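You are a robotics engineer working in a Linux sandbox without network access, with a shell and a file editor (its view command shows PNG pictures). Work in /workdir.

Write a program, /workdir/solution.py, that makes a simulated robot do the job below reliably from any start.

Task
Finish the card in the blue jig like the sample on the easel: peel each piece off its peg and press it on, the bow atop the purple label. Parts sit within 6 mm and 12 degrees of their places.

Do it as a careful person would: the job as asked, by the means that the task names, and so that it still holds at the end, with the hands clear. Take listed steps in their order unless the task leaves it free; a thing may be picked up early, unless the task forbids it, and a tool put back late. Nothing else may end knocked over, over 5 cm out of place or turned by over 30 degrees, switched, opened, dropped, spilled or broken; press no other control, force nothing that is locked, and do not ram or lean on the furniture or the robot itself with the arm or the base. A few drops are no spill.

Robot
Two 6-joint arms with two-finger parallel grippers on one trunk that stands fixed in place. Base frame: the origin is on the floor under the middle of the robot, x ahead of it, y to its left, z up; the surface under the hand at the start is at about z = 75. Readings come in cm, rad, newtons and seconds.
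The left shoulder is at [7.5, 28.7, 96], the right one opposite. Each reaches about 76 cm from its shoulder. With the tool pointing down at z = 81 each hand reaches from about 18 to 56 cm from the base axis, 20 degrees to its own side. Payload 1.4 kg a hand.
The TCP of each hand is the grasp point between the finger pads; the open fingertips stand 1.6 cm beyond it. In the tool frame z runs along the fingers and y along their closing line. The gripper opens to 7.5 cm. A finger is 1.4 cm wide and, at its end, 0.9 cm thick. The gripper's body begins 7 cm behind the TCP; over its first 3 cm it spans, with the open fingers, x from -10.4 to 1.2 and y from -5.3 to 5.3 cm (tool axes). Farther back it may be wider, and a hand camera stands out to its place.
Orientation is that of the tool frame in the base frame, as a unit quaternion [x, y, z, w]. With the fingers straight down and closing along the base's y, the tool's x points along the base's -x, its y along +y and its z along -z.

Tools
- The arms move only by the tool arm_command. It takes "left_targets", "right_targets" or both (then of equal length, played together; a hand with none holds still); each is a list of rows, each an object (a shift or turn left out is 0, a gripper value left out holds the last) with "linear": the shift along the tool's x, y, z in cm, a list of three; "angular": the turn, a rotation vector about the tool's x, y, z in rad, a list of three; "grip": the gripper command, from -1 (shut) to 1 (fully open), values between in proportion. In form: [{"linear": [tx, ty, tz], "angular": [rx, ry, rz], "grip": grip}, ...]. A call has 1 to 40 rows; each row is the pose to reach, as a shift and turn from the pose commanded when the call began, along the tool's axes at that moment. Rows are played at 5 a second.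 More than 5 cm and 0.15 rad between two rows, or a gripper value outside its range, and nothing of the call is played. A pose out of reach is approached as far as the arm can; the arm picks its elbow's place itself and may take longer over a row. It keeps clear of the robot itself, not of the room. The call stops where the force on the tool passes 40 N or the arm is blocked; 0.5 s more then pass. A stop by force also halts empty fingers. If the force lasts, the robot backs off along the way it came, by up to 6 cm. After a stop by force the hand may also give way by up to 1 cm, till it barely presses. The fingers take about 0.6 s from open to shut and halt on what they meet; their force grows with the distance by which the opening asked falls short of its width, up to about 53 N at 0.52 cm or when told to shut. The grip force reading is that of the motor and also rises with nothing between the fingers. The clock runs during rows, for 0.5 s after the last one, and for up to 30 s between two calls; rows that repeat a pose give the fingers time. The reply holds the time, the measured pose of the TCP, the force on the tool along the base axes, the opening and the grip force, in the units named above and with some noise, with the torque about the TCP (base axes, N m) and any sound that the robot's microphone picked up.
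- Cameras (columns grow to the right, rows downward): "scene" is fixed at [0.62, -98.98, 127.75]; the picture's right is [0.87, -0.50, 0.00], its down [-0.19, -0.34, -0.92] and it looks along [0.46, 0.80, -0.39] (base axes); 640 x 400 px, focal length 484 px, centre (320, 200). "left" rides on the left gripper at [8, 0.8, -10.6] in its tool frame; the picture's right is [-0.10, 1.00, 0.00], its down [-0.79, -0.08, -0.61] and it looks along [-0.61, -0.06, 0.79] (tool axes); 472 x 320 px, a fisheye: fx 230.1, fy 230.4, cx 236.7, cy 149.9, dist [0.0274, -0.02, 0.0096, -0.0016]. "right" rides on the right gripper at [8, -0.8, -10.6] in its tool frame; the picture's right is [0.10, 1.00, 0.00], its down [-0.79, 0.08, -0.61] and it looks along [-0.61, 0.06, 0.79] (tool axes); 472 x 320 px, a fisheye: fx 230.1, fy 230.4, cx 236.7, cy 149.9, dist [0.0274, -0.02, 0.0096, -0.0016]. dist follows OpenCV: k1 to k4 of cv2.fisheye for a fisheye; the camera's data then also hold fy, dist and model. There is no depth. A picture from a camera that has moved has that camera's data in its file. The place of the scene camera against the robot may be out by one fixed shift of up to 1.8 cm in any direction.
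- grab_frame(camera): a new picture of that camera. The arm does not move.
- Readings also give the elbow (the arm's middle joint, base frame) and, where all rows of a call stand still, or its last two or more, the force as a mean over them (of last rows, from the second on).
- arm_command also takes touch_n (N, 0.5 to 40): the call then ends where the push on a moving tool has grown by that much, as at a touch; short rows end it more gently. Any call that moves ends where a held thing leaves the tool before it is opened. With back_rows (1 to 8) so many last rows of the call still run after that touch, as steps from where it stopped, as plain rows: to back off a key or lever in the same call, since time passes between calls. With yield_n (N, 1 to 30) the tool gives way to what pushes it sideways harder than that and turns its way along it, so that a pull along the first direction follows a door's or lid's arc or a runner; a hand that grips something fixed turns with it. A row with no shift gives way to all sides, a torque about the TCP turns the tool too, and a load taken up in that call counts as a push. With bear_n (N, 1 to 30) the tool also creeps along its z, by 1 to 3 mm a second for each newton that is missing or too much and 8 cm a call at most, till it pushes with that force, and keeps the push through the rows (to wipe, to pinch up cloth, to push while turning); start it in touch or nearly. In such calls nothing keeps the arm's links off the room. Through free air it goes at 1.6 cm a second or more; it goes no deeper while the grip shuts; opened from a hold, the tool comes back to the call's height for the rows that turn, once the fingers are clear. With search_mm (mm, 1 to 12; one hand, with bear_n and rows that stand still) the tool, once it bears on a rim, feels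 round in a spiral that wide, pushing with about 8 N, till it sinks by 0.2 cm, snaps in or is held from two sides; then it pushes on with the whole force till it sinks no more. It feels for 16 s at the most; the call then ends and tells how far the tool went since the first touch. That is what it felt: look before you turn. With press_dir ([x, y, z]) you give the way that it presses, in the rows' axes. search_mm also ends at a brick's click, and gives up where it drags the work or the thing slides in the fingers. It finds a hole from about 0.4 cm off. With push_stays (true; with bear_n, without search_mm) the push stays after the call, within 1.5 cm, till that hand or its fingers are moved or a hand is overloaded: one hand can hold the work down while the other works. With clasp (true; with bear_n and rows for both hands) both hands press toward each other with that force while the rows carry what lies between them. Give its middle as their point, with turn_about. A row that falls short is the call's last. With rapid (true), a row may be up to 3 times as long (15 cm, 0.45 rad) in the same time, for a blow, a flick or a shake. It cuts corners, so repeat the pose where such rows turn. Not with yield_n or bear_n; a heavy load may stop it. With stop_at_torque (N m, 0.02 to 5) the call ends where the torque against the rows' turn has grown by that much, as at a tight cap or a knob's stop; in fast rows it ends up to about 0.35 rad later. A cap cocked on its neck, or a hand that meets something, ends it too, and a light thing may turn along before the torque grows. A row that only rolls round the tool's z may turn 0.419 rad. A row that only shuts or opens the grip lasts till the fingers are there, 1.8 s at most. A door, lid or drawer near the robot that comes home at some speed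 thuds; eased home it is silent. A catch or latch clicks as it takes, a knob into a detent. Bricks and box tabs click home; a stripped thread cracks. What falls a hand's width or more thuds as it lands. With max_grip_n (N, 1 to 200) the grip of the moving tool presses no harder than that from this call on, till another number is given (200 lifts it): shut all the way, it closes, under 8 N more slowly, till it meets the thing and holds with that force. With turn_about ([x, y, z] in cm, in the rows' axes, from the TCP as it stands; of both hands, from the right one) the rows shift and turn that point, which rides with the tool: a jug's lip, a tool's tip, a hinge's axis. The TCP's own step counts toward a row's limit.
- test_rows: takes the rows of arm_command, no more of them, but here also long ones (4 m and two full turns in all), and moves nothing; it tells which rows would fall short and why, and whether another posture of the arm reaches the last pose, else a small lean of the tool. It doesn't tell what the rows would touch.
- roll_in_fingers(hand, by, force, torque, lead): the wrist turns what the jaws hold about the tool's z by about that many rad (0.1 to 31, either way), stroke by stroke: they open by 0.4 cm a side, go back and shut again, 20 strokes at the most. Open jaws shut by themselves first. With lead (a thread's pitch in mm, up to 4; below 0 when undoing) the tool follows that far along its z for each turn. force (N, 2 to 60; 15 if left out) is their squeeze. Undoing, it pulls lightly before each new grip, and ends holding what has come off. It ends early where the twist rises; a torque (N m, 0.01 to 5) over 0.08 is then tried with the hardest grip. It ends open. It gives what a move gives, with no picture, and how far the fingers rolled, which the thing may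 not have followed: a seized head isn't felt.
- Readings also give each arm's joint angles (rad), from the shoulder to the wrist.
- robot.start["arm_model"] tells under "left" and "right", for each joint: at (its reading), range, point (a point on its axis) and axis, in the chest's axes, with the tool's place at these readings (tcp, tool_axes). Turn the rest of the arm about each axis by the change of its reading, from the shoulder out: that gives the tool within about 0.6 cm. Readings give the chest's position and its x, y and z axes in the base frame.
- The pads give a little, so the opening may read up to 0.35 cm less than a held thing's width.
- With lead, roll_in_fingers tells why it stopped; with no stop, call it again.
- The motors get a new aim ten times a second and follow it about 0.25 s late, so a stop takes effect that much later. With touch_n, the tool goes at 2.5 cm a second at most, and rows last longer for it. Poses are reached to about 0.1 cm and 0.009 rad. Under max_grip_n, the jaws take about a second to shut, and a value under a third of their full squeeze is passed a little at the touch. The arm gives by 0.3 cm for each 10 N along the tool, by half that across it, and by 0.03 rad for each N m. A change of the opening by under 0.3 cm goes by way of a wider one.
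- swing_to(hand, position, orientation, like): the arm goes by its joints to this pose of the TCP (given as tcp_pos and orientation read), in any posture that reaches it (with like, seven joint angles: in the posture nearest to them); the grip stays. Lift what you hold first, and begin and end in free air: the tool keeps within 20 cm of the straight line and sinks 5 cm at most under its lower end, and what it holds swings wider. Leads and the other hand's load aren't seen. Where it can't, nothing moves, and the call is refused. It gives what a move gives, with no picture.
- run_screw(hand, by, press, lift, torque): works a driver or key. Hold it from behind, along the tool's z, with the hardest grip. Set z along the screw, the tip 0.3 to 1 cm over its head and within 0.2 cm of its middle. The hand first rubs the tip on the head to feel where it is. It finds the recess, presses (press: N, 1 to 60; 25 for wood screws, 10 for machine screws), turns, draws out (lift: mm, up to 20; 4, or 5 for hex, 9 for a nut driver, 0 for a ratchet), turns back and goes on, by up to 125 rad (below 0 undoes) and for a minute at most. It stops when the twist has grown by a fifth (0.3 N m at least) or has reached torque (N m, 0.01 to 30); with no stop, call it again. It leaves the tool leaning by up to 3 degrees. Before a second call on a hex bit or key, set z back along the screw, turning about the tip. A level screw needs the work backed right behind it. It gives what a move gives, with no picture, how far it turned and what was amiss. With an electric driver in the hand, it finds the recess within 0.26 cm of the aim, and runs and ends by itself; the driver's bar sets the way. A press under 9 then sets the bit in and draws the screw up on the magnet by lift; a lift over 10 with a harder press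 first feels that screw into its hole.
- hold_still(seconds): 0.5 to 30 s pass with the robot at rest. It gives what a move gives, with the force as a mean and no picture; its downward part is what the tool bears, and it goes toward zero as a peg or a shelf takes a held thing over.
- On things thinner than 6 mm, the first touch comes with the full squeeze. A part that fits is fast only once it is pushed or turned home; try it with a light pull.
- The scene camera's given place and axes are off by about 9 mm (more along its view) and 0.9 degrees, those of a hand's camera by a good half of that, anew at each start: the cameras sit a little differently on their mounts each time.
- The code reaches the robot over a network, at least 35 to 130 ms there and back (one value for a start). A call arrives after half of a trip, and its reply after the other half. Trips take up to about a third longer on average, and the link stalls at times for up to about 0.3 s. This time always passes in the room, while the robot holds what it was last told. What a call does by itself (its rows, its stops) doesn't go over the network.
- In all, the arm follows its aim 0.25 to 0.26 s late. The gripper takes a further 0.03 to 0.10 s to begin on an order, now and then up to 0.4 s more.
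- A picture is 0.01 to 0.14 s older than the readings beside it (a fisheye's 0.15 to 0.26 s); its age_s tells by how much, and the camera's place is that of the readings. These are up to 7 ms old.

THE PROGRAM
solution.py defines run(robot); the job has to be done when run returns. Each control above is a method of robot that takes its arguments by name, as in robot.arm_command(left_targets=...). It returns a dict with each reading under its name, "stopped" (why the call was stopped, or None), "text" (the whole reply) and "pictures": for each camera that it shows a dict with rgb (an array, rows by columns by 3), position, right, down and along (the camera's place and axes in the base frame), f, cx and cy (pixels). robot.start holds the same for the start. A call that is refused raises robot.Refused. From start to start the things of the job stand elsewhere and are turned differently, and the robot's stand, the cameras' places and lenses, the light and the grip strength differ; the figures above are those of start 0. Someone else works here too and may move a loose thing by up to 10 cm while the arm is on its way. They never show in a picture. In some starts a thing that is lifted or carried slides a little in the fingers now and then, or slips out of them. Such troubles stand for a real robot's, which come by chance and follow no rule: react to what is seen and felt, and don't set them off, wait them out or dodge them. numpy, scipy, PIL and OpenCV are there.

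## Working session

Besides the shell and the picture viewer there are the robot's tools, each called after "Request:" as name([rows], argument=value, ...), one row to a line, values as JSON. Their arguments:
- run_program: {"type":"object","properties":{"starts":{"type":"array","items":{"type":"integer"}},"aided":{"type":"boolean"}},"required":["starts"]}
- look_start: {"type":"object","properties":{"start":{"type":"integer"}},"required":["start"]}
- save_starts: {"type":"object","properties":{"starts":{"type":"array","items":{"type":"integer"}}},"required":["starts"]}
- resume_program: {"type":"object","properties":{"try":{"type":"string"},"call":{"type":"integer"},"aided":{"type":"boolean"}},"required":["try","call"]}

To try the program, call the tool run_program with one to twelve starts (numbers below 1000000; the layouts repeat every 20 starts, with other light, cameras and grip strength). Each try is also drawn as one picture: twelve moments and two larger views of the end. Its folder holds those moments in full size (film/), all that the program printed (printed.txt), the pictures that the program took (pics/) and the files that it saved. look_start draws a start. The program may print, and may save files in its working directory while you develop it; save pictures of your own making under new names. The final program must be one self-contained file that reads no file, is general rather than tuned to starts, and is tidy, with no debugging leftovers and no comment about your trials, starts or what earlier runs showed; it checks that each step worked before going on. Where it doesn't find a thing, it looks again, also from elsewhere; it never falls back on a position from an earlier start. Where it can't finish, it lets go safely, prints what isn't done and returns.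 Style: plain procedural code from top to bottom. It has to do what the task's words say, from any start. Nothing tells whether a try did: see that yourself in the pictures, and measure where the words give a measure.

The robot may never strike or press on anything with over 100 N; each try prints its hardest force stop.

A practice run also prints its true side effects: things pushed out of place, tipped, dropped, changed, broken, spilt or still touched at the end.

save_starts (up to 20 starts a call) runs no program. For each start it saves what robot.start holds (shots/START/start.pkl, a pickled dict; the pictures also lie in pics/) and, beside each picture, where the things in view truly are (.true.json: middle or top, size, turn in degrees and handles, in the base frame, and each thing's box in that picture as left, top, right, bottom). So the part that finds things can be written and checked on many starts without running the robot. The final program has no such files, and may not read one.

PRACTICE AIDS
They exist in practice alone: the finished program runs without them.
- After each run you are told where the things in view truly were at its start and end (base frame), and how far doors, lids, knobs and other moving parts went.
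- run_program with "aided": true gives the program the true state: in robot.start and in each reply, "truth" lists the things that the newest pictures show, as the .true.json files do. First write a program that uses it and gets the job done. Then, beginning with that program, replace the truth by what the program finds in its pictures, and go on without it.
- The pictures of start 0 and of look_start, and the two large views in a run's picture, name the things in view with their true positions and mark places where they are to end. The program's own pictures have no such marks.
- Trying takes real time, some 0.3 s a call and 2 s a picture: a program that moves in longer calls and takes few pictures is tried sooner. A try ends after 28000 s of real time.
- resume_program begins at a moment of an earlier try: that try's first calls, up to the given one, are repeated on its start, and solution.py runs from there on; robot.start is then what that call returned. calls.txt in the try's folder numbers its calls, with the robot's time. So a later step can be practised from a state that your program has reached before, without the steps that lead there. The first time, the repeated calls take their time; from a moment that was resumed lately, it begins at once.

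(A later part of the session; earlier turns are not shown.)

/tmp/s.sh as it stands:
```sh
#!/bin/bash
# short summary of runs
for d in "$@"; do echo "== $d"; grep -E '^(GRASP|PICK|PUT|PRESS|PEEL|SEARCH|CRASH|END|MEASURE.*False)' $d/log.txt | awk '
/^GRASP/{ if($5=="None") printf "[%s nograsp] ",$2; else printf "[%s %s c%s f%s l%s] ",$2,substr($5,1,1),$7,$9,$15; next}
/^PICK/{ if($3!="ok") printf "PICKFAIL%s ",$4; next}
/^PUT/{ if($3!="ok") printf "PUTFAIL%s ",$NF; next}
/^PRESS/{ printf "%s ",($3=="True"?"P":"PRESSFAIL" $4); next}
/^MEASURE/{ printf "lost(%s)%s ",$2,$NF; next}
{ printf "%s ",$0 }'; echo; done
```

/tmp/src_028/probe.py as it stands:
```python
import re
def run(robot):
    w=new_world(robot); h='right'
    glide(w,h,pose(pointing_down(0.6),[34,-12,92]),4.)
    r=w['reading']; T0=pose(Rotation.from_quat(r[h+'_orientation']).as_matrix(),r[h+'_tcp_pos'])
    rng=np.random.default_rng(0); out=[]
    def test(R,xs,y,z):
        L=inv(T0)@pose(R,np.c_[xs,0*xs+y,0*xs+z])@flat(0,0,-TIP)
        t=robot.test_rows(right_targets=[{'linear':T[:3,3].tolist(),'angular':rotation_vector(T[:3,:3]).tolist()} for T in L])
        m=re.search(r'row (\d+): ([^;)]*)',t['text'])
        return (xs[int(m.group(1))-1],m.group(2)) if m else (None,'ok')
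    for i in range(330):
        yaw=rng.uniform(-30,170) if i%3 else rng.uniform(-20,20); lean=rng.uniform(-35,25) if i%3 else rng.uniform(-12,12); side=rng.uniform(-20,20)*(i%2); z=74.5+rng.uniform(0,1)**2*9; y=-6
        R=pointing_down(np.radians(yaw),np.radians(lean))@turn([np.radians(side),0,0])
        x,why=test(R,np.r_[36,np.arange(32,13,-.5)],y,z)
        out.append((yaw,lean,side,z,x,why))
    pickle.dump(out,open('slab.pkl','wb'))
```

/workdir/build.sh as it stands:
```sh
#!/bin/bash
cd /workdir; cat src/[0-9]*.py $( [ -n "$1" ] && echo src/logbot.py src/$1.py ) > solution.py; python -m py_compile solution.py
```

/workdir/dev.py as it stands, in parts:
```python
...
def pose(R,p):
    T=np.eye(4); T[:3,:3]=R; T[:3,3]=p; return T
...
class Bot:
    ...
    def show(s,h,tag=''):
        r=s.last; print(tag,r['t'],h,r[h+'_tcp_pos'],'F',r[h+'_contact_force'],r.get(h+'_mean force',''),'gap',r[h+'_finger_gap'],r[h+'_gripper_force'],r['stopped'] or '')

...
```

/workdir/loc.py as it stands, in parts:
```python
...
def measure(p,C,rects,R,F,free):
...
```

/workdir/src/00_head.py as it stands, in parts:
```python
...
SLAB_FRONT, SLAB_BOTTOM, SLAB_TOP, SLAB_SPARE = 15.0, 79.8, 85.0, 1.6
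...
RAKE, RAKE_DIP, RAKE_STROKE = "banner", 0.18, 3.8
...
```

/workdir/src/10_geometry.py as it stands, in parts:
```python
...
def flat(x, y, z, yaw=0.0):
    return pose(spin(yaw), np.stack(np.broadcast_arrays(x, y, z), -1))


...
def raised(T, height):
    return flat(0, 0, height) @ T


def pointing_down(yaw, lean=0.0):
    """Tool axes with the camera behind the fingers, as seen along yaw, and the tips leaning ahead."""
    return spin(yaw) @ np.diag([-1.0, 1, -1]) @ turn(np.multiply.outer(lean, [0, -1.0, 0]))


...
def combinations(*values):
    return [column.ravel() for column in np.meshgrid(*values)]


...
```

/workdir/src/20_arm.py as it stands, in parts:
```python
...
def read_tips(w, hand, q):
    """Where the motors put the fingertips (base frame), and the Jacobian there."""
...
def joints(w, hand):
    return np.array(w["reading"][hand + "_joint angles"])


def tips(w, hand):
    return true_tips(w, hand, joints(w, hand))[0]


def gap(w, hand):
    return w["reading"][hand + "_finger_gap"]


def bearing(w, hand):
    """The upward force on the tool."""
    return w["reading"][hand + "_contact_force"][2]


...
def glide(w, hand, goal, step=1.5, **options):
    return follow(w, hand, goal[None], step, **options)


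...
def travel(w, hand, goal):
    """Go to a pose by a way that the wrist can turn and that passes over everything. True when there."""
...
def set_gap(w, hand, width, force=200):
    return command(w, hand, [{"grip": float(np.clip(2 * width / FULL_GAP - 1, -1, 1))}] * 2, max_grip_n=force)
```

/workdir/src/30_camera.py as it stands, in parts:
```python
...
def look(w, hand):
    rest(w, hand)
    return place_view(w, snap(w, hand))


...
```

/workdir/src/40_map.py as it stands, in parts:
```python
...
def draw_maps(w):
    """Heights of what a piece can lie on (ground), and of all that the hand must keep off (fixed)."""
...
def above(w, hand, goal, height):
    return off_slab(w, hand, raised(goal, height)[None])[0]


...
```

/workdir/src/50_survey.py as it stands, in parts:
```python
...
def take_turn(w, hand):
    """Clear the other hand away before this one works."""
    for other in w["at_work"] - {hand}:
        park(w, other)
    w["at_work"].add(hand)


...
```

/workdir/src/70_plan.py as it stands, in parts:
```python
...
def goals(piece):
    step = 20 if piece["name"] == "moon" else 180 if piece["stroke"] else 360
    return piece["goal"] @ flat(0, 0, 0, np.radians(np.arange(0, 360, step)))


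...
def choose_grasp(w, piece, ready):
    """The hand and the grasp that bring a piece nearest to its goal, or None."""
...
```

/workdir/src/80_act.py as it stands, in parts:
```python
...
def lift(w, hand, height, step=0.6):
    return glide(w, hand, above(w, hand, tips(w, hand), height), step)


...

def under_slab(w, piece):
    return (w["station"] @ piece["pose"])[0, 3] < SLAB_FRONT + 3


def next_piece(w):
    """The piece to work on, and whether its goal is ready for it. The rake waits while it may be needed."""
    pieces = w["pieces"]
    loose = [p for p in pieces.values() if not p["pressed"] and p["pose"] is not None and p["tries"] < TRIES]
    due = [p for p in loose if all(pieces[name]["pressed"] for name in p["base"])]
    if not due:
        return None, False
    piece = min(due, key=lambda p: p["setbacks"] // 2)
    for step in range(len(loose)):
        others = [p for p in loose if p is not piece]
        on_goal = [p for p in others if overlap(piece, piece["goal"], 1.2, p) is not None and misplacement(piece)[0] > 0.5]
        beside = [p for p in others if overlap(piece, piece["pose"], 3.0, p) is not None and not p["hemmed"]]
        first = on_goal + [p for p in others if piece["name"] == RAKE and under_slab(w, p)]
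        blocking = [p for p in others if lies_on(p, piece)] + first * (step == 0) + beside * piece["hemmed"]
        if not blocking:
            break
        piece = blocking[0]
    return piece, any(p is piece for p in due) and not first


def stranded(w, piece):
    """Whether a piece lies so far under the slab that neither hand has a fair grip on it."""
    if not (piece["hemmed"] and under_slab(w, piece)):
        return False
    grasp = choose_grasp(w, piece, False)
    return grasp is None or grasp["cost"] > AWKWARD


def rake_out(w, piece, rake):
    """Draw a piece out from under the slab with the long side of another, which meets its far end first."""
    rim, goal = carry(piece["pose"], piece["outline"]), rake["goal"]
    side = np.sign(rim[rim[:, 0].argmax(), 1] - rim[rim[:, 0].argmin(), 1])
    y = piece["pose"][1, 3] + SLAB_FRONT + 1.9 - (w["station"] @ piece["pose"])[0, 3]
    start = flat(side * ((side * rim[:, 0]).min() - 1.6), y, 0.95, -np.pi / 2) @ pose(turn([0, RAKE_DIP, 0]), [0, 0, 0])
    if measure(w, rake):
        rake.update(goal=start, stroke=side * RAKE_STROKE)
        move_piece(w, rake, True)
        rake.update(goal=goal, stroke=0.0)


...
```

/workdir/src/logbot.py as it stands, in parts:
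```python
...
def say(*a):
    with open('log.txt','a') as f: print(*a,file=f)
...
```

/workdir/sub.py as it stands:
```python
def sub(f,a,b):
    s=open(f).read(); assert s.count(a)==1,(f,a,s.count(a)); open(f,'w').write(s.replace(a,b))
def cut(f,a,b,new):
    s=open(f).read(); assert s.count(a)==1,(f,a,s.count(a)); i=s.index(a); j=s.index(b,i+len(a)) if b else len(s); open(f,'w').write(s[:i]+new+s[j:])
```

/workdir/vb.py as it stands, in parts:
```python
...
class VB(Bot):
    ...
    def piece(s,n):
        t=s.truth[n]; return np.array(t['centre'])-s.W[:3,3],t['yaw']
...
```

```bash
cd /workdir; sed -n '210,214p' runs/050_start79/calls.txt | cut -c1-400; cat src/probe.py; cat src/tilt.py
```

```text
210 445.1 s grab_frame
211 449.0 s arm_command
212 450.9 s arm_command
213 452.9 s arm_command
214 457.4 s arm_command
def finish_card(w):
    search(w)
    far=lambda peg:min(np.linalg.norm(p['pose'][:2,3]-peg) for p in w['pieces'].values() if p['pose'] is not None)
    peg=np.array(max(PEGS[:5],key=far)); say('PEG',peg,far(peg)); hand='right'; take_turn(w,hand)
    yaw=np.radians(90); R0=spin(yaw)
    def probe(dx,dy,lean,g):
        goal=pose(pointing_down(yaw,np.radians(lean)),[*(peg+(R0@[dx,dy,0])[:2]),3.3])
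        if not travel(w,hand,raised(goal,0.5)): return
        pass; look(w,hand); glide(w,hand,goal); settle(w,hand,goal)
        for z in np.arange(2.8,0.3,-0.25):
            goal[2,3]=z; glide(w,hand,goal,0.2)
            if bearing(w,hand)>4 or np.linalg.norm(tips(w,hand)[:2,3]-goal[:2,3])>0.45: break
        F=w['reading'][hand+'_contact_force']; look(w,hand); T=tips(w,hand); rim=carry(inv(T),np.c_[oval(*peg,0.6,0.6),np.full(48,2.55)])
        i=np.argmin(np.abs(rim[:,1])) if dy else np.argmax(rim[:,0])
        say('PROBE',dx,dy,lean,'tips',show(T),'rim',rim[i],F); lift(w,hand,3.6-T[2,3])
    set_gap(w,hand,0.05,10)
    for d in (1.65,1.85,2.05,2.3): probe(-1.5,d,0,0)
    for d in (1.65,1.85,2.05,2.3): probe(-1.5,-d,0,0)
    for d in (1.65,1.9): probe(0,-d,0,0)
    for d in (3.4,3.7,4.0): probe(-d,0,0,0)
    for d in (4.8,5.5,6.2,7.0): probe(-d,0,-28,0)
def allt(w,tag): 
    t=w['robot'].truth; c=t['bare black card']
    say(tag,'card',c['centre'],c['tilt'],*['%s d%.1f t%d'%(n,np.linalg.norm(np.array(t[NAMES[n]]['centre'])-c['centre']),t[NAMES[n]]['tilt']) for n in PIECES])
_fin=finish_card
def finish_card(w):
    _fin(w); moon=w['pieces']['moon']
    for attempt in range(4):
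        g=choose_grasp(w,moon,True); hand=g['hand']; take_turn(w,hand); goal=hover_over(w,hand,moon,g)
        allt(w,'BEFORE')
        touch_down(w,hand,raised(goal,0.2)); set_gap(w,hand,6.3); set_gap(w,hand,0,2); w['robot'].hold_still(seconds=2); set_gap(w,hand,0,18)
        lift(w,hand,1.5,0.2); snap(w,hand); allt(w,'LIFTED')
        if w['robot'].truth['bare black card']['centre'][2]>76.3: break
        touch_down(w,hand,raised(goal,0.3)); set_gap(w,hand,6.8); back_off(w,hand); measure(w,w['pieces']['bow']); press(w,w['pieces']['bow']); measure(w,moon)
    else: return
    lift(w,hand,18,0.8); T=tips(w,hand); best=None
    for a in np.radians(np.arange(0,360,20)):
        for x in (6,12,18):
            for y in (-4,2,8,14):
                G=pose(turn(np.radians(80)*np.array([np.cos(a),np.sin(a),0]))@T[:3,:3],[x,y,24]); r=joints_for(w,hand,G)[1]
                if best is None or r>best[0]: best=(r,G,a)
    say('TILT',best[0]); G=best[1]; a=best[2]
    glide(w,hand,pose(T[:3,:3],G[:3,3]),1.0)
    for d in (30,45,60,70,80):
        glide(w,hand,pose(turn(np.radians(d)*np.array([np.cos(a),np.sin(a),0]))@T[:3,:3],G[:3,3])); w['robot'].hold_still(seconds=2); snap(w,hand); w['robot'].grab_frame(camera='scene'); allt(w,'TILT%d'%d)
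    w['at_work']=set()
```

```bash
cd /workdir; cat > src/deep.py <<'EOF'

def find_easel(w): draw_maps(w)
def finish_card(w):
    hand='right'; take_turn(w,hand)
    def probe(x,y,yaw,lean):
        goal=pose(pointing_down(np.radians(yaw),np.radians(lean)),[x,y,0.0])
        if not travel(w,hand,above(w,hand,goal,3.2)): return
        look(w,hand)
        for h in (1.6,1.1): glide(w,hand,above(w,hand,goal,h),0.6); look(w,hand)
        r0=w['reading']
        for z in np.arange(0.9,-0.5,-0.15):
            st=glide(w,hand,raised(goal,z),0.2)
            if st or bearing(w,hand)>6: break
        r=w['reading']; T=tips(w,hand); v=look(w,hand)
        say('PROBE',x,y,lean,'gap',gap(w,hand),show(T),'seen',show(v['tips']),v['agree'],'F',r[hand+'_contact_force'],'tq',np.array(r[hand+'_ft_torque'])-r0[hand+'_ft_torque'],'read x %.2f'%read_tips(w,hand,joints(w,hand))[0][0,3],st)
        lift(w,hand,3)
    set_gap(w,hand,1.5)
    for lean in (-8,-12,-16):
        for d in (0.9,1.2): probe(17.6,-7.92-d,90,lean)
    for lean in (-8,-12,-16):
        for d in (0.9,1.2): probe(14,7.92+d,-90,lean)
EOF
./build.sh deep
```

```text
(no output)
```

Request:
run_program(starts=[59,79])

```text
start 59: the program ran to its end; ended at 210 s after 154 calls; force stops 0; side effects: none; picture: runs/051_start59/film.png
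truly, at the start (base frame, cm): moon sticker middle [23.6, 5.7, 76.0], turned 154.0 degrees; round label sticker middle [17.2, -23.2, 75.2], turned -118.0 degrees; pumpkin sticker middle [39.7, -16.6, 75.2], turned -171.0 degrees; bat sticker middle [17.0, -11.9, 75.6], turned -177.0 degrees; banner sticker middle [34.8, -10.7, 75.7], turned -99.0 degrees; ribbon bow middle [35.2, 3.6, 76.0], turned -62.0 degrees; bare black card middle [26.5, 11.0, 75.7], turned -90.0 degrees; glue stick cap middle [45.0, 9.5, 82.8], turned 90.0 degrees; glue stick middle [45.0, 9.5, 79.0], turned 90.0 degrees; punch lever middle [52.8, -8.5, 80.4], turned to -0.0 degrees (shut 0.0, open 17.0); circle punch middle [53.0, -8.5, 77.3], turned 90.0 degrees; sample easel middle [36.8, 26.8, 82.5], turned -94.0 degrees; tablet middle [56.5, -37.4, 75.8], turned 90.0 degrees; burnisher middle [63.0, -22.1, 75.2], turned 90.0 degrees; purple card strip middle [57.0, 0.5, 75.0], turned 93.0 degrees; button dish middle [65.5, -11.0, 76.2], turned 90.0 degrees
truly, at the end (base frame, cm): moon sticker middle [23.6, 5.7, 76.0], turned 154.0 degrees; round label sticker middle [17.2, -23.2, 75.2], turned -118.0 degrees; pumpkin sticker middle [39.7, -16.6, 75.2], turned -171.0 degrees; bat sticker middle [17.0, -11.9, 75.6], turned -177.0 degrees; banner sticker middle [42.9, -7.0, 75.2], turned -95.0 degrees; ribbon bow middle [35.2, 3.6, 76.0], turned -62.0 degrees; sample easel middle [36.8, 26.8, 82.5], turned -94.0 degrees; tablet middle [56.5, -37.4, 75.8], turned 90.0 degrees; glue stick cap middle [45.0, 9.5, 82.8], turned 90.0 degrees; bare black card middle [26.5, 11.0, 75.7], turned -90.0 degrees; glue stick middle [45.0, 9.5, 79.0], turned 90.0 degrees; press crank middle [71.0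, 30.9, 88.2], turned to 0.0 degrees (shut 0.0, open 1440.0); punch lever middle [52.8, -8.5, 80.4], turned to -0.0 degrees (shut 0.0, open 17.0); bare acrylic block middle [59.9, -57.1, 75.9], turned 130.0 degrees; circle punch middle [53.0, -8.5, 77.3], turned 90.0 degrees; burnisher middle [63.0, -22.1, 75.2], turned 90.0 degrees
truly, parts that move: punch lever turns from 0 (shut) to 17 (open) degrees: -0 at the start, -0 to -0 on the way, -0 at the end; press crank turns from 0 (shut) to 1440 (open) degrees: 0 at the start, 0 to 0 on the way, 0 at the end; tablet power key slides from 0 (shut) to 2 (open) mm: -0 at the start, -0 to -0 on the way, -0 at the end
Not done: bat, banner, pumpkin, moon, label, bow

start 79: the program ran to its end; ended at 202 s after 146 calls; force stops 0; side effects: none; picture: runs/051_start79/film.png
truly, at the start (base frame, cm): moon sticker middle [23.6, 5.7, 76.0], turned 154.0 degrees; round label sticker middle [17.2, -23.2, 75.2], turned -118.0 degrees; pumpkin sticker middle [39.7, -16.6, 75.2], turned -171.0 degrees; bat sticker middle [17.0, -11.9, 75.6], turned -177.0 degrees; banner sticker middle [34.8, -10.7, 75.7], turned -99.0 degrees; ribbon bow middle [35.2, 3.7, 76.0], turned -62.0 degrees; glue stick cap middle [45.0, 9.5, 82.8], turned 90.0 degrees; bare black card middle [26.5, 11.0, 75.7], turned -90.0 degrees; sample easel middle [36.8, 26.9, 82.5], turned -93.0 degrees; glue stick middle [45.0, 9.5, 79.0], turned 90.0 degrees; punch lever middle [52.8, -8.5, 80.4], turned to -0.0 degrees (shut 0.0, open 17.0); circle punch middle [53.0, -8.5, 77.3], turned 90.0 degrees; purple card strip middle [57.0, 0.5, 75.0], turned 93.0 degrees; burnisher middle [63.0, -22.0, 75.2], turned 90.0 degrees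; tablet middle [56.5, -37.4, 75.8], turned 90.0 degrees; button dish middle [65.5, -11.0, 76.2], turned 90.0 degrees
truly, at the end (base frame, cm): moon sticker middle [23.6, 5.7, 76.0], turned 154.0 degrees; round label sticker middle [17.2, -23.2, 75.2], turned -118.0 degrees; pumpkin sticker middle [39.7, -16.6, 75.2], turned -171.0 degrees; bat sticker middle [17.0, -11.9, 75.6], turned -177.0 degrees; banner sticker middle [43.2, -8.0, 75.2], turned -93.0 degrees; ribbon bow middle [35.2, 3.7, 76.0], turned -62.0 degrees; sample easel middle [36.8, 26.9, 82.5], turned -93.0 degrees; tablet middle [56.5, -37.4, 75.8], turned 90.0 degrees; glue stick cap middle [45.0, 9.5, 82.8], turned 90.0 degrees; bare black card middle [26.5, 11.0, 75.7], turned -90.0 degrees; glue stick middle [45.0, 9.5, 79.0], turned 90.0 degrees; press crank middle [71.0, 30.9, 88.2], turned to 0.0 degrees (shut 0.0, open 1440.0); punch lever middle [52.8, -8.5, 80.4], turned to -0.0 degrees (shut 0.0, open 17.0); bare acrylic block middle [59.9, -57.1, 75.9], turned 130.0 degrees; circle punch middle [53.0, -8.5, 77.3], turned 90.0 degrees; burnisher middle [63.0, -22.0, 75.2], turned 90.0 degrees
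truly, parts that move: punch lever turns from 0 (shut) to 17 (open) degrees: -0 at the start, -0 to -0 on the way, -0 at the end; steel roller turns from -10 (shut) to 1100 (open) degrees: 0 at the start, 0 to 0 on the way, 0 at the end; press crank turns from 0 (shut) to 1440 (open) degrees: 0 at the start, 0 to 0 on the way, 0 at the end; tablet power key slides from 0 (shut) to 2 (open) mm: -0 at the start, -0 to -0 on the way, -0 at the end
Not done: bat, banner, pumpkin, moon, label, bow
```

```bash
cd /workdir; grep -h PROBE runs/051_start59/log.txt; echo;  grep -h PROBE runs/051_start79/log.txt
```

```text
PROBE 17.6 -8.82 -8 gap 1.44 (17.61 -8.95 -0.05 y-90 t8) seen (17.61 -8.95 -0.05 y-90 t8) 0 F [4.4, -0.1, 13.0] tq [0.01 0.09 0.  ] read x 17.51 None
PROBE 17.6 -9.12 -8 gap 1.43 (17.52 -9.14 -0.01 y-90 t8) seen (17.53 -9.14 -0.01 y-90 t8) 0 F [2.4, 2.0, 6.7] tq [-0.23 -0.09  0.05] read x 17.30 None
PROBE 17.6 -8.82 -12 gap 1.43 (17.55 -8.87 -0.01 y-90 t12) seen (17.55 -8.87 -0.01 y-90 t12) 0 F [0.1, -1.5, 12.3] tq [-0.11 -0.04  0.04] read x 17.48 None
PROBE 17.6 -9.12 -12 gap 1.43 (17.58 -9.19 0.01 y-90 t12) seen (17.58 -9.19 0.01 y-90 t12) 0 F [3.8, 1.9, 8.6] tq [-0.15  0.05  0.01] read x 17.09 None
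PROBE 17.6 -8.82 -16 gap 1.43 (17.54 -8.84 0.26 y-90 t16) seen (17.56 -8.82 0.30 y-90 t16) 31 F [0.8, 0.6, 6.7] tq [ 0.04 -0.21  0.04] read x 17.48 None
PROBE 17.6 -9.12 -16 gap 1.43 (17.55 -9.09 0.22 y-90 t16) seen (17.55 -9.09 0.22 y-90 t16) 16 F [3.5, 3.0, 9.1] tq [-0.18 -0.24  0.15] read x 17.09 None

PROBE 17.6 -8.82 -8 gap 1.46 (17.56 -8.87 0.11 y-90 t9) seen (17.56 -8.87 0.11 y-90 t9) 0 F [1.6, -2.0, 15.1] tq [ 0.11 -0.03 -0.08] read x 17.54 None
PROBE 17.6 -9.12 -8 gap 1.49 (17.48 -9.12 0.09 y-90 t9) seen (17.48 -9.12 0.09 y-90 t9) 0 F [1.5, -2.3, 15.0] tq [-0.15 -0.09 -0.01] read x 17.47 None
PROBE 17.6 -8.82 -12 gap 1.48 (17.53 -8.88 0.07 y-90 t12) seen (17.53 -8.88 0.07 y-90 t12) 10 F [5.0, 0.3, 14.3] tq [-0.18  0.04  0.03] read x 17.48 None
PROBE 17.6 -9.12 -12 gap 1.48 (17.61 -9.17 0.05 y-90 t12) seen (17.61 -9.17 0.05 y-90 t12) 3 F [1.7, -0.6, 8.3] tq [-0.03 -0.04  0.02] read x 17.03 None
PROBE 17.6 -8.82 -16 gap 1.49 (17.57 -8.90 0.76 y-90 t16) seen (17.62 -8.85 0.73 y-90 t16) 75 F [-0.3, -1.5, 6.3] tq [ 0.03  0.02 -0.06] read x 17.77 None
PROBE 17.6 -9.12 -16 gap 1.48 (17.64 -9.17 0.66 y-90 t16) seen (17.58 -8.90 0.70 y-91 t17) 74 F [-1.1, -1.9, 6.5] tq [-0.03 -0.04  0.02] read x 17.72 None
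```

```bash
cd /workdir; cat > /tmp/p.py <<'EOF'
from sub import *
f='src/80_act.py'
cut(f,'def stranded(w, piece):','def rake_out(','')
sub(f,'''def under_slab(w, piece):
    return (w["station"] @ piece["pose"])[0, 3] < SLAB_FRONT + 3
''','''def under_slab(w, piece):
    return (w["station"] @ piece["pose"])[0, 3] < SLAB_FRONT + 3


def stranded(w, piece):
    """Whether a piece lies so far under the slab that the fingers cannot get at it."""
    return under_slab(w, piece) and (len(piece["failed"]) > 4 or choose_grasp(w, piece, False) is None)
''')
sub(f,'''        first = on_goal + [p for p in others if piece["name"] == RAKE and under_slab(w, p)]
''','''        first = on_goal + [p for p in others if piece["name"] == RAKE and under_slab(w, p) and (p["hemmed"] or stranded(w, p))]
''')
sub(f,'''    side = np.sign(rim[rim[:, 0].argmax(), 1] - rim[rim[:, 0].argmin(), 1])
''','''    side = 1 if rim[rim[:, 0].argmin(), 1] < rim[rim[:, 0].argmax(), 1] else -1
''')
sub(f,'''    if measure(w, rake):
        rake.update(goal=start''','''    piece.update(hemmed=True, failed=[])
    if measure(w, rake):
        rake.update(goal=start''')
sub('src/70_plan.py','''    step = 20 if piece["name"] == "moon" else 180 if piece["stroke"] else 360
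    return piece["goal"] @ flat(0, 0, 0, np.radians(np.arange(0, 360, step)))
''','''    """The poses that will do for a piece: the moon may lie any way round, and a rake end for end or farther in."""
    if piece["stroke"]:
        shift, yaw = combinations([0.0, 0.2, 0.4, 0.6], [0.0, np.pi])
        return piece["goal"] @ flat(shift, 0, 0, yaw)
    return piece["goal"] @ flat(0, 0, 0, np.radians(np.arange(0, 360, 20 if piece["name"] == "moon" else 360)))
''')
EOF
PYTHONPATH=. python /tmp/p.py; ./build.sh dev
```

```text
(no output)
```

Request:
run_program(starts=[137,157,79,99], aided=true)

```text
start 137: the simulator could not run this start; take another

start 157: the simulator could not run this start; take another

start 79: the program ran to its end; ended at 1102 s after 527 calls; force stops 0; side effects: none; picture: runs/052_start79/film.png
truly, at the start (base frame, cm): moon sticker middle [23.6, 5.7, 76.0], turned 154.0 degrees; round label sticker middle [17.2, -23.2, 75.2], turned -118.0 degrees; pumpkin sticker middle [39.7, -16.6, 75.2], turned -171.0 degrees; bat sticker middle [17.0, -11.9, 75.6], turned -177.0 degrees; banner sticker middle [34.8, -10.7, 75.7], turned -99.0 degrees; ribbon bow middle [35.2, 3.7, 76.0], turned -62.0 degrees; glue stick cap middle [45.0, 9.5, 82.8], turned 90.0 degrees; bare black card middle [26.5, 11.0, 75.7], turned -90.0 degrees; sample easel middle [36.8, 26.9, 82.5], turned -93.0 degrees; glue stick middle [45.0, 9.5, 79.0], turned 90.0 degrees; punch lever middle [52.8, -8.5, 80.4], turned to -0.0 degrees (shut 0.0, open 17.0); circle punch middle [53.0, -8.5, 77.3], turned 90.0 degrees; purple card strip middle [57.0, 0.5, 75.0], turned 93.0 degrees; burnisher middle [63.0, -22.0, 75.2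], turned 90.0 degrees; tablet middle [56.5, -37.4, 75.8], turned 90.0 degrees; button dish middle [65.5, -11.0, 76.2], turned 90.0 degrees
truly, at the end (base frame, cm): moon sticker middle [29.7, 10.8, 76.0], turned 173.0 degrees; round label sticker middle [29.4, 10.5, 76.4], turned -89.0 degrees; pumpkin sticker middle [23.4, 13.6, 76.0], turned -88.0 degrees; bat sticker middle [24.6, 9.0, 76.0], turned -91.0 degrees; banner sticker middle [21.6, 8.9, 76.0], turned -90.0 degrees; ribbon bow middle [30.4, 10.4, 77.0], turned -90.0 degrees; sample easel middle [36.8, 26.9, 82.5], turned -93.0 degrees; tablet middle [56.5, -37.4, 75.8], turned 90.0 degrees; glue stick cap middle [45.0, 9.5, 82.8], turned 90.0 degrees; tablet power key middle [53.0, -23.7, 75.8], slid to -0.0 (shut 0.0, open 0.2); bare black card middle [26.4, 11.1, 75.7], turned -90.0 degrees; glue stick middle [45.0, 9.5, 79.0], turned 90.0 degrees; punch lever middle [52.8, -8.5, 80.4], turned to -0.0 degrees (shut 0.0, open 17.0); press crank middle [71.0, 30.9, 88.2], turned to 0.0 degrees (shut 0.0, open 1440.0); bare acrylic block middle [59.9, -57.1, 75.9], turned 130.0 degrees; circle punch middle [53.0, -8.5, 77.3], turned 90.0 degrees
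truly, parts that move: punch lever turns from 0 (shut) to 17 (open) degrees: -0 at the start, -0 to -0 on the way, -0 at the end; steel roller turns from -10 (shut) to 1100 (open) degrees: 0 at the start, 0 to 0 on the way, 0 at the end; press crank turns from 0 (shut) to 1440 (open) degrees: 0 at the start, 0 to 0 on the way, 0 at the end; tablet power key slides from 0 (shut) to 2 (open) mm: -0 at the start, -0 to -0 on the way, -0 at the end
All six pieces are pressed on in their places.

start 99: the program ran to its end; ended at 1893 s after 848 calls; force stops 0; side effects: none; picture: runs/052_start99/film.png
truly, at the start (base frame, cm): moon sticker middle [23.6, 5.7, 76.0], turned 154.0 degrees; round label sticker middle [17.2, -23.2, 75.2], turned -118.0 degrees; pumpkin sticker middle [39.7, -16.6, 75.2], turned -171.0 degrees; bat sticker middle [17.0, -11.9, 75.6], turned -177.0 degrees; banner sticker middle [34.8, -10.7, 75.7], turned -99.0 degrees; ribbon bow middle [35.2, 3.7, 76.0], turned -62.0 degrees; bare black card middle [26.5, 11.0, 75.7], turned -90.0 degrees; glue stick cap middle [45.0, 9.5, 82.8], turned 90.0 degrees; glue stick middle [45.0, 9.5, 79.0], turned 90.0 degrees; sample easel middle [36.8, 26.9, 82.5], turned -93.0 degrees; punch lever middle [52.8, -8.5, 80.4], turned to -0.0 degrees (shut 0.0, open 17.0); circle punch middle [53.0, -8.5, 77.3], turned 90.0 degrees; purple card strip middle [57.0, 0.5, 75.0], turned 93.0 degrees; burnisher middle [63.0, -22.0, 75.2], turned 90.0 degrees; tablet middle [56.5, -37.4, 75.8], turned 90.0 degrees; button dish middle [65.5, -11.0, 76.2], turned 90.0 degrees
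truly, at the end (base frame, cm): moon sticker middle [29.6, 10.8, 76.0], turned 153.0 degrees; round label sticker middle [29.4, 10.4, 76.4], turned -90.0 degrees; pumpkin sticker middle [23.3, 13.6, 76.0], turned -89.0 degrees; bat sticker middle [23.8, -7.4, 75.8], turned -160.0 degrees; banner sticker middle [21.8, 9.0, 76.0], turned -91.0 degrees; ribbon bow middle [30.3, 10.5, 77.0], turned -93.0 degrees; sample easel middle [36.8, 26.9, 82.5], turned -93.0 degrees; glue stick cap middle [45.0, 9.5, 82.8], turned 90.0 degrees; tablet middle [56.5, -37.4, 75.8], turned 90.0 degrees; tablet power key middle [53.0, -23.7, 75.8], slid to -0.0 (shut 0.0, open 0.2); bare black card middle [26.4, 11.1, 75.7], turned -90.0 degrees; glue stick middle [45.0, 9.5, 79.0], turned 90.0 degrees; press crank middle [71.0, 30.9, 88.2], turned to 0.0 degrees (shut 0.0, open 1440.0); punch lever middle [52.8, -8.5, 80.4], turned to -0.0 degrees (shut 0.0, open 17.0); bare acrylic block middle [59.9, -57.1, 75.9], turned 130.0 degrees; circle punch middle [53.0, -8.5, 77.3], turned 90.0 degrees
truly, parts that move: punch lever turns from 0 (shut) to 17 (open) degrees: -0 at the start, -0 to -0 on the way, -0 at the end; press crank turns from 0 (shut) to 1440 (open) degrees: 0 at the start, 0 to 0 on the way, 0 at the end; steel roller turns from -10 (shut) to 1100 (open) degrees: 0 at the start, 0 to 0 on the way, 0 at the end; tablet power key slides from 0 (shut) to 2 (open) mm: -0 at the start, -0 to -0 on the way, -0 at the end
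Not done: bat
```

```bash
cd /workdir; /tmp/s.sh runs/052_start99; ls runs/052_start99; wc -l src/*
```

```text
== runs/052_start99
SEARCH ['bat', 'banner', 'pumpkin', 'moon', 'label', 'bow'] [moon l c0.5 f1 l0] PEEL True PICKFAIL#57 [moon l c0.6 f1 l0] PEEL True P [bat l c11.0 f0 l-7] [bat l c11.0 f0 l-7] PUTFAIL#135 lost(bat)#143 SEARCH ['bat'] [label r c15.4 f0 l-11] [banner r c8.4 f0 l9] SEARCH ['bat'] [label r c15.2 f0 l-11] lost(banner)#257 [label r c15.2 f0 l-11] [banner r c8.2 f0 l0] [label r c15.5 f0 l-11] [banner l c0.6 f1 l0] [label r c15.3 f0 l-11] P [pumpkin r c4.1 f1 l0] P [label r c15.4 f0 l-11] lost(bat)#435 [label l c0.6 f1 l0] lost(bat)#478 P [bow r c7.0 f0 l9] [bow l c0.2 f1 l0] PUTFAIL#555 [bow r c10.5 f0 l0] [bow l c0.3 f1 l0] P SEARCH ['bat'] lost(bat)#695 SEARCH ['bat'] SEARCH ['bat'] lost(bat)#757 SEARCH ['bat'] SEARCH ['bat'] END calls 848 t 1892.8 real 1442 
calls.txt
film
film.png
log.txt
pics
printed.txt
solution.py
views.pkl
   72 src/00_head.py
   84 src/10_geometry.py
  175 src/20_arm.py
  218 src/30_camera.py
  118 src/40_map.py
  187 src/45_pieces.py
  117 src/50_survey.py
  116 src/60_find.py
  132 src/70_plan.py
  339 src/80_act.py
   35 src/bond.py
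    6 src/collect.py
   21 src/deep.py
    1 src/dev.py
   77 src/logbot.py
   21 src/probe.py
   25 src/tilt.py
 1744 total
```

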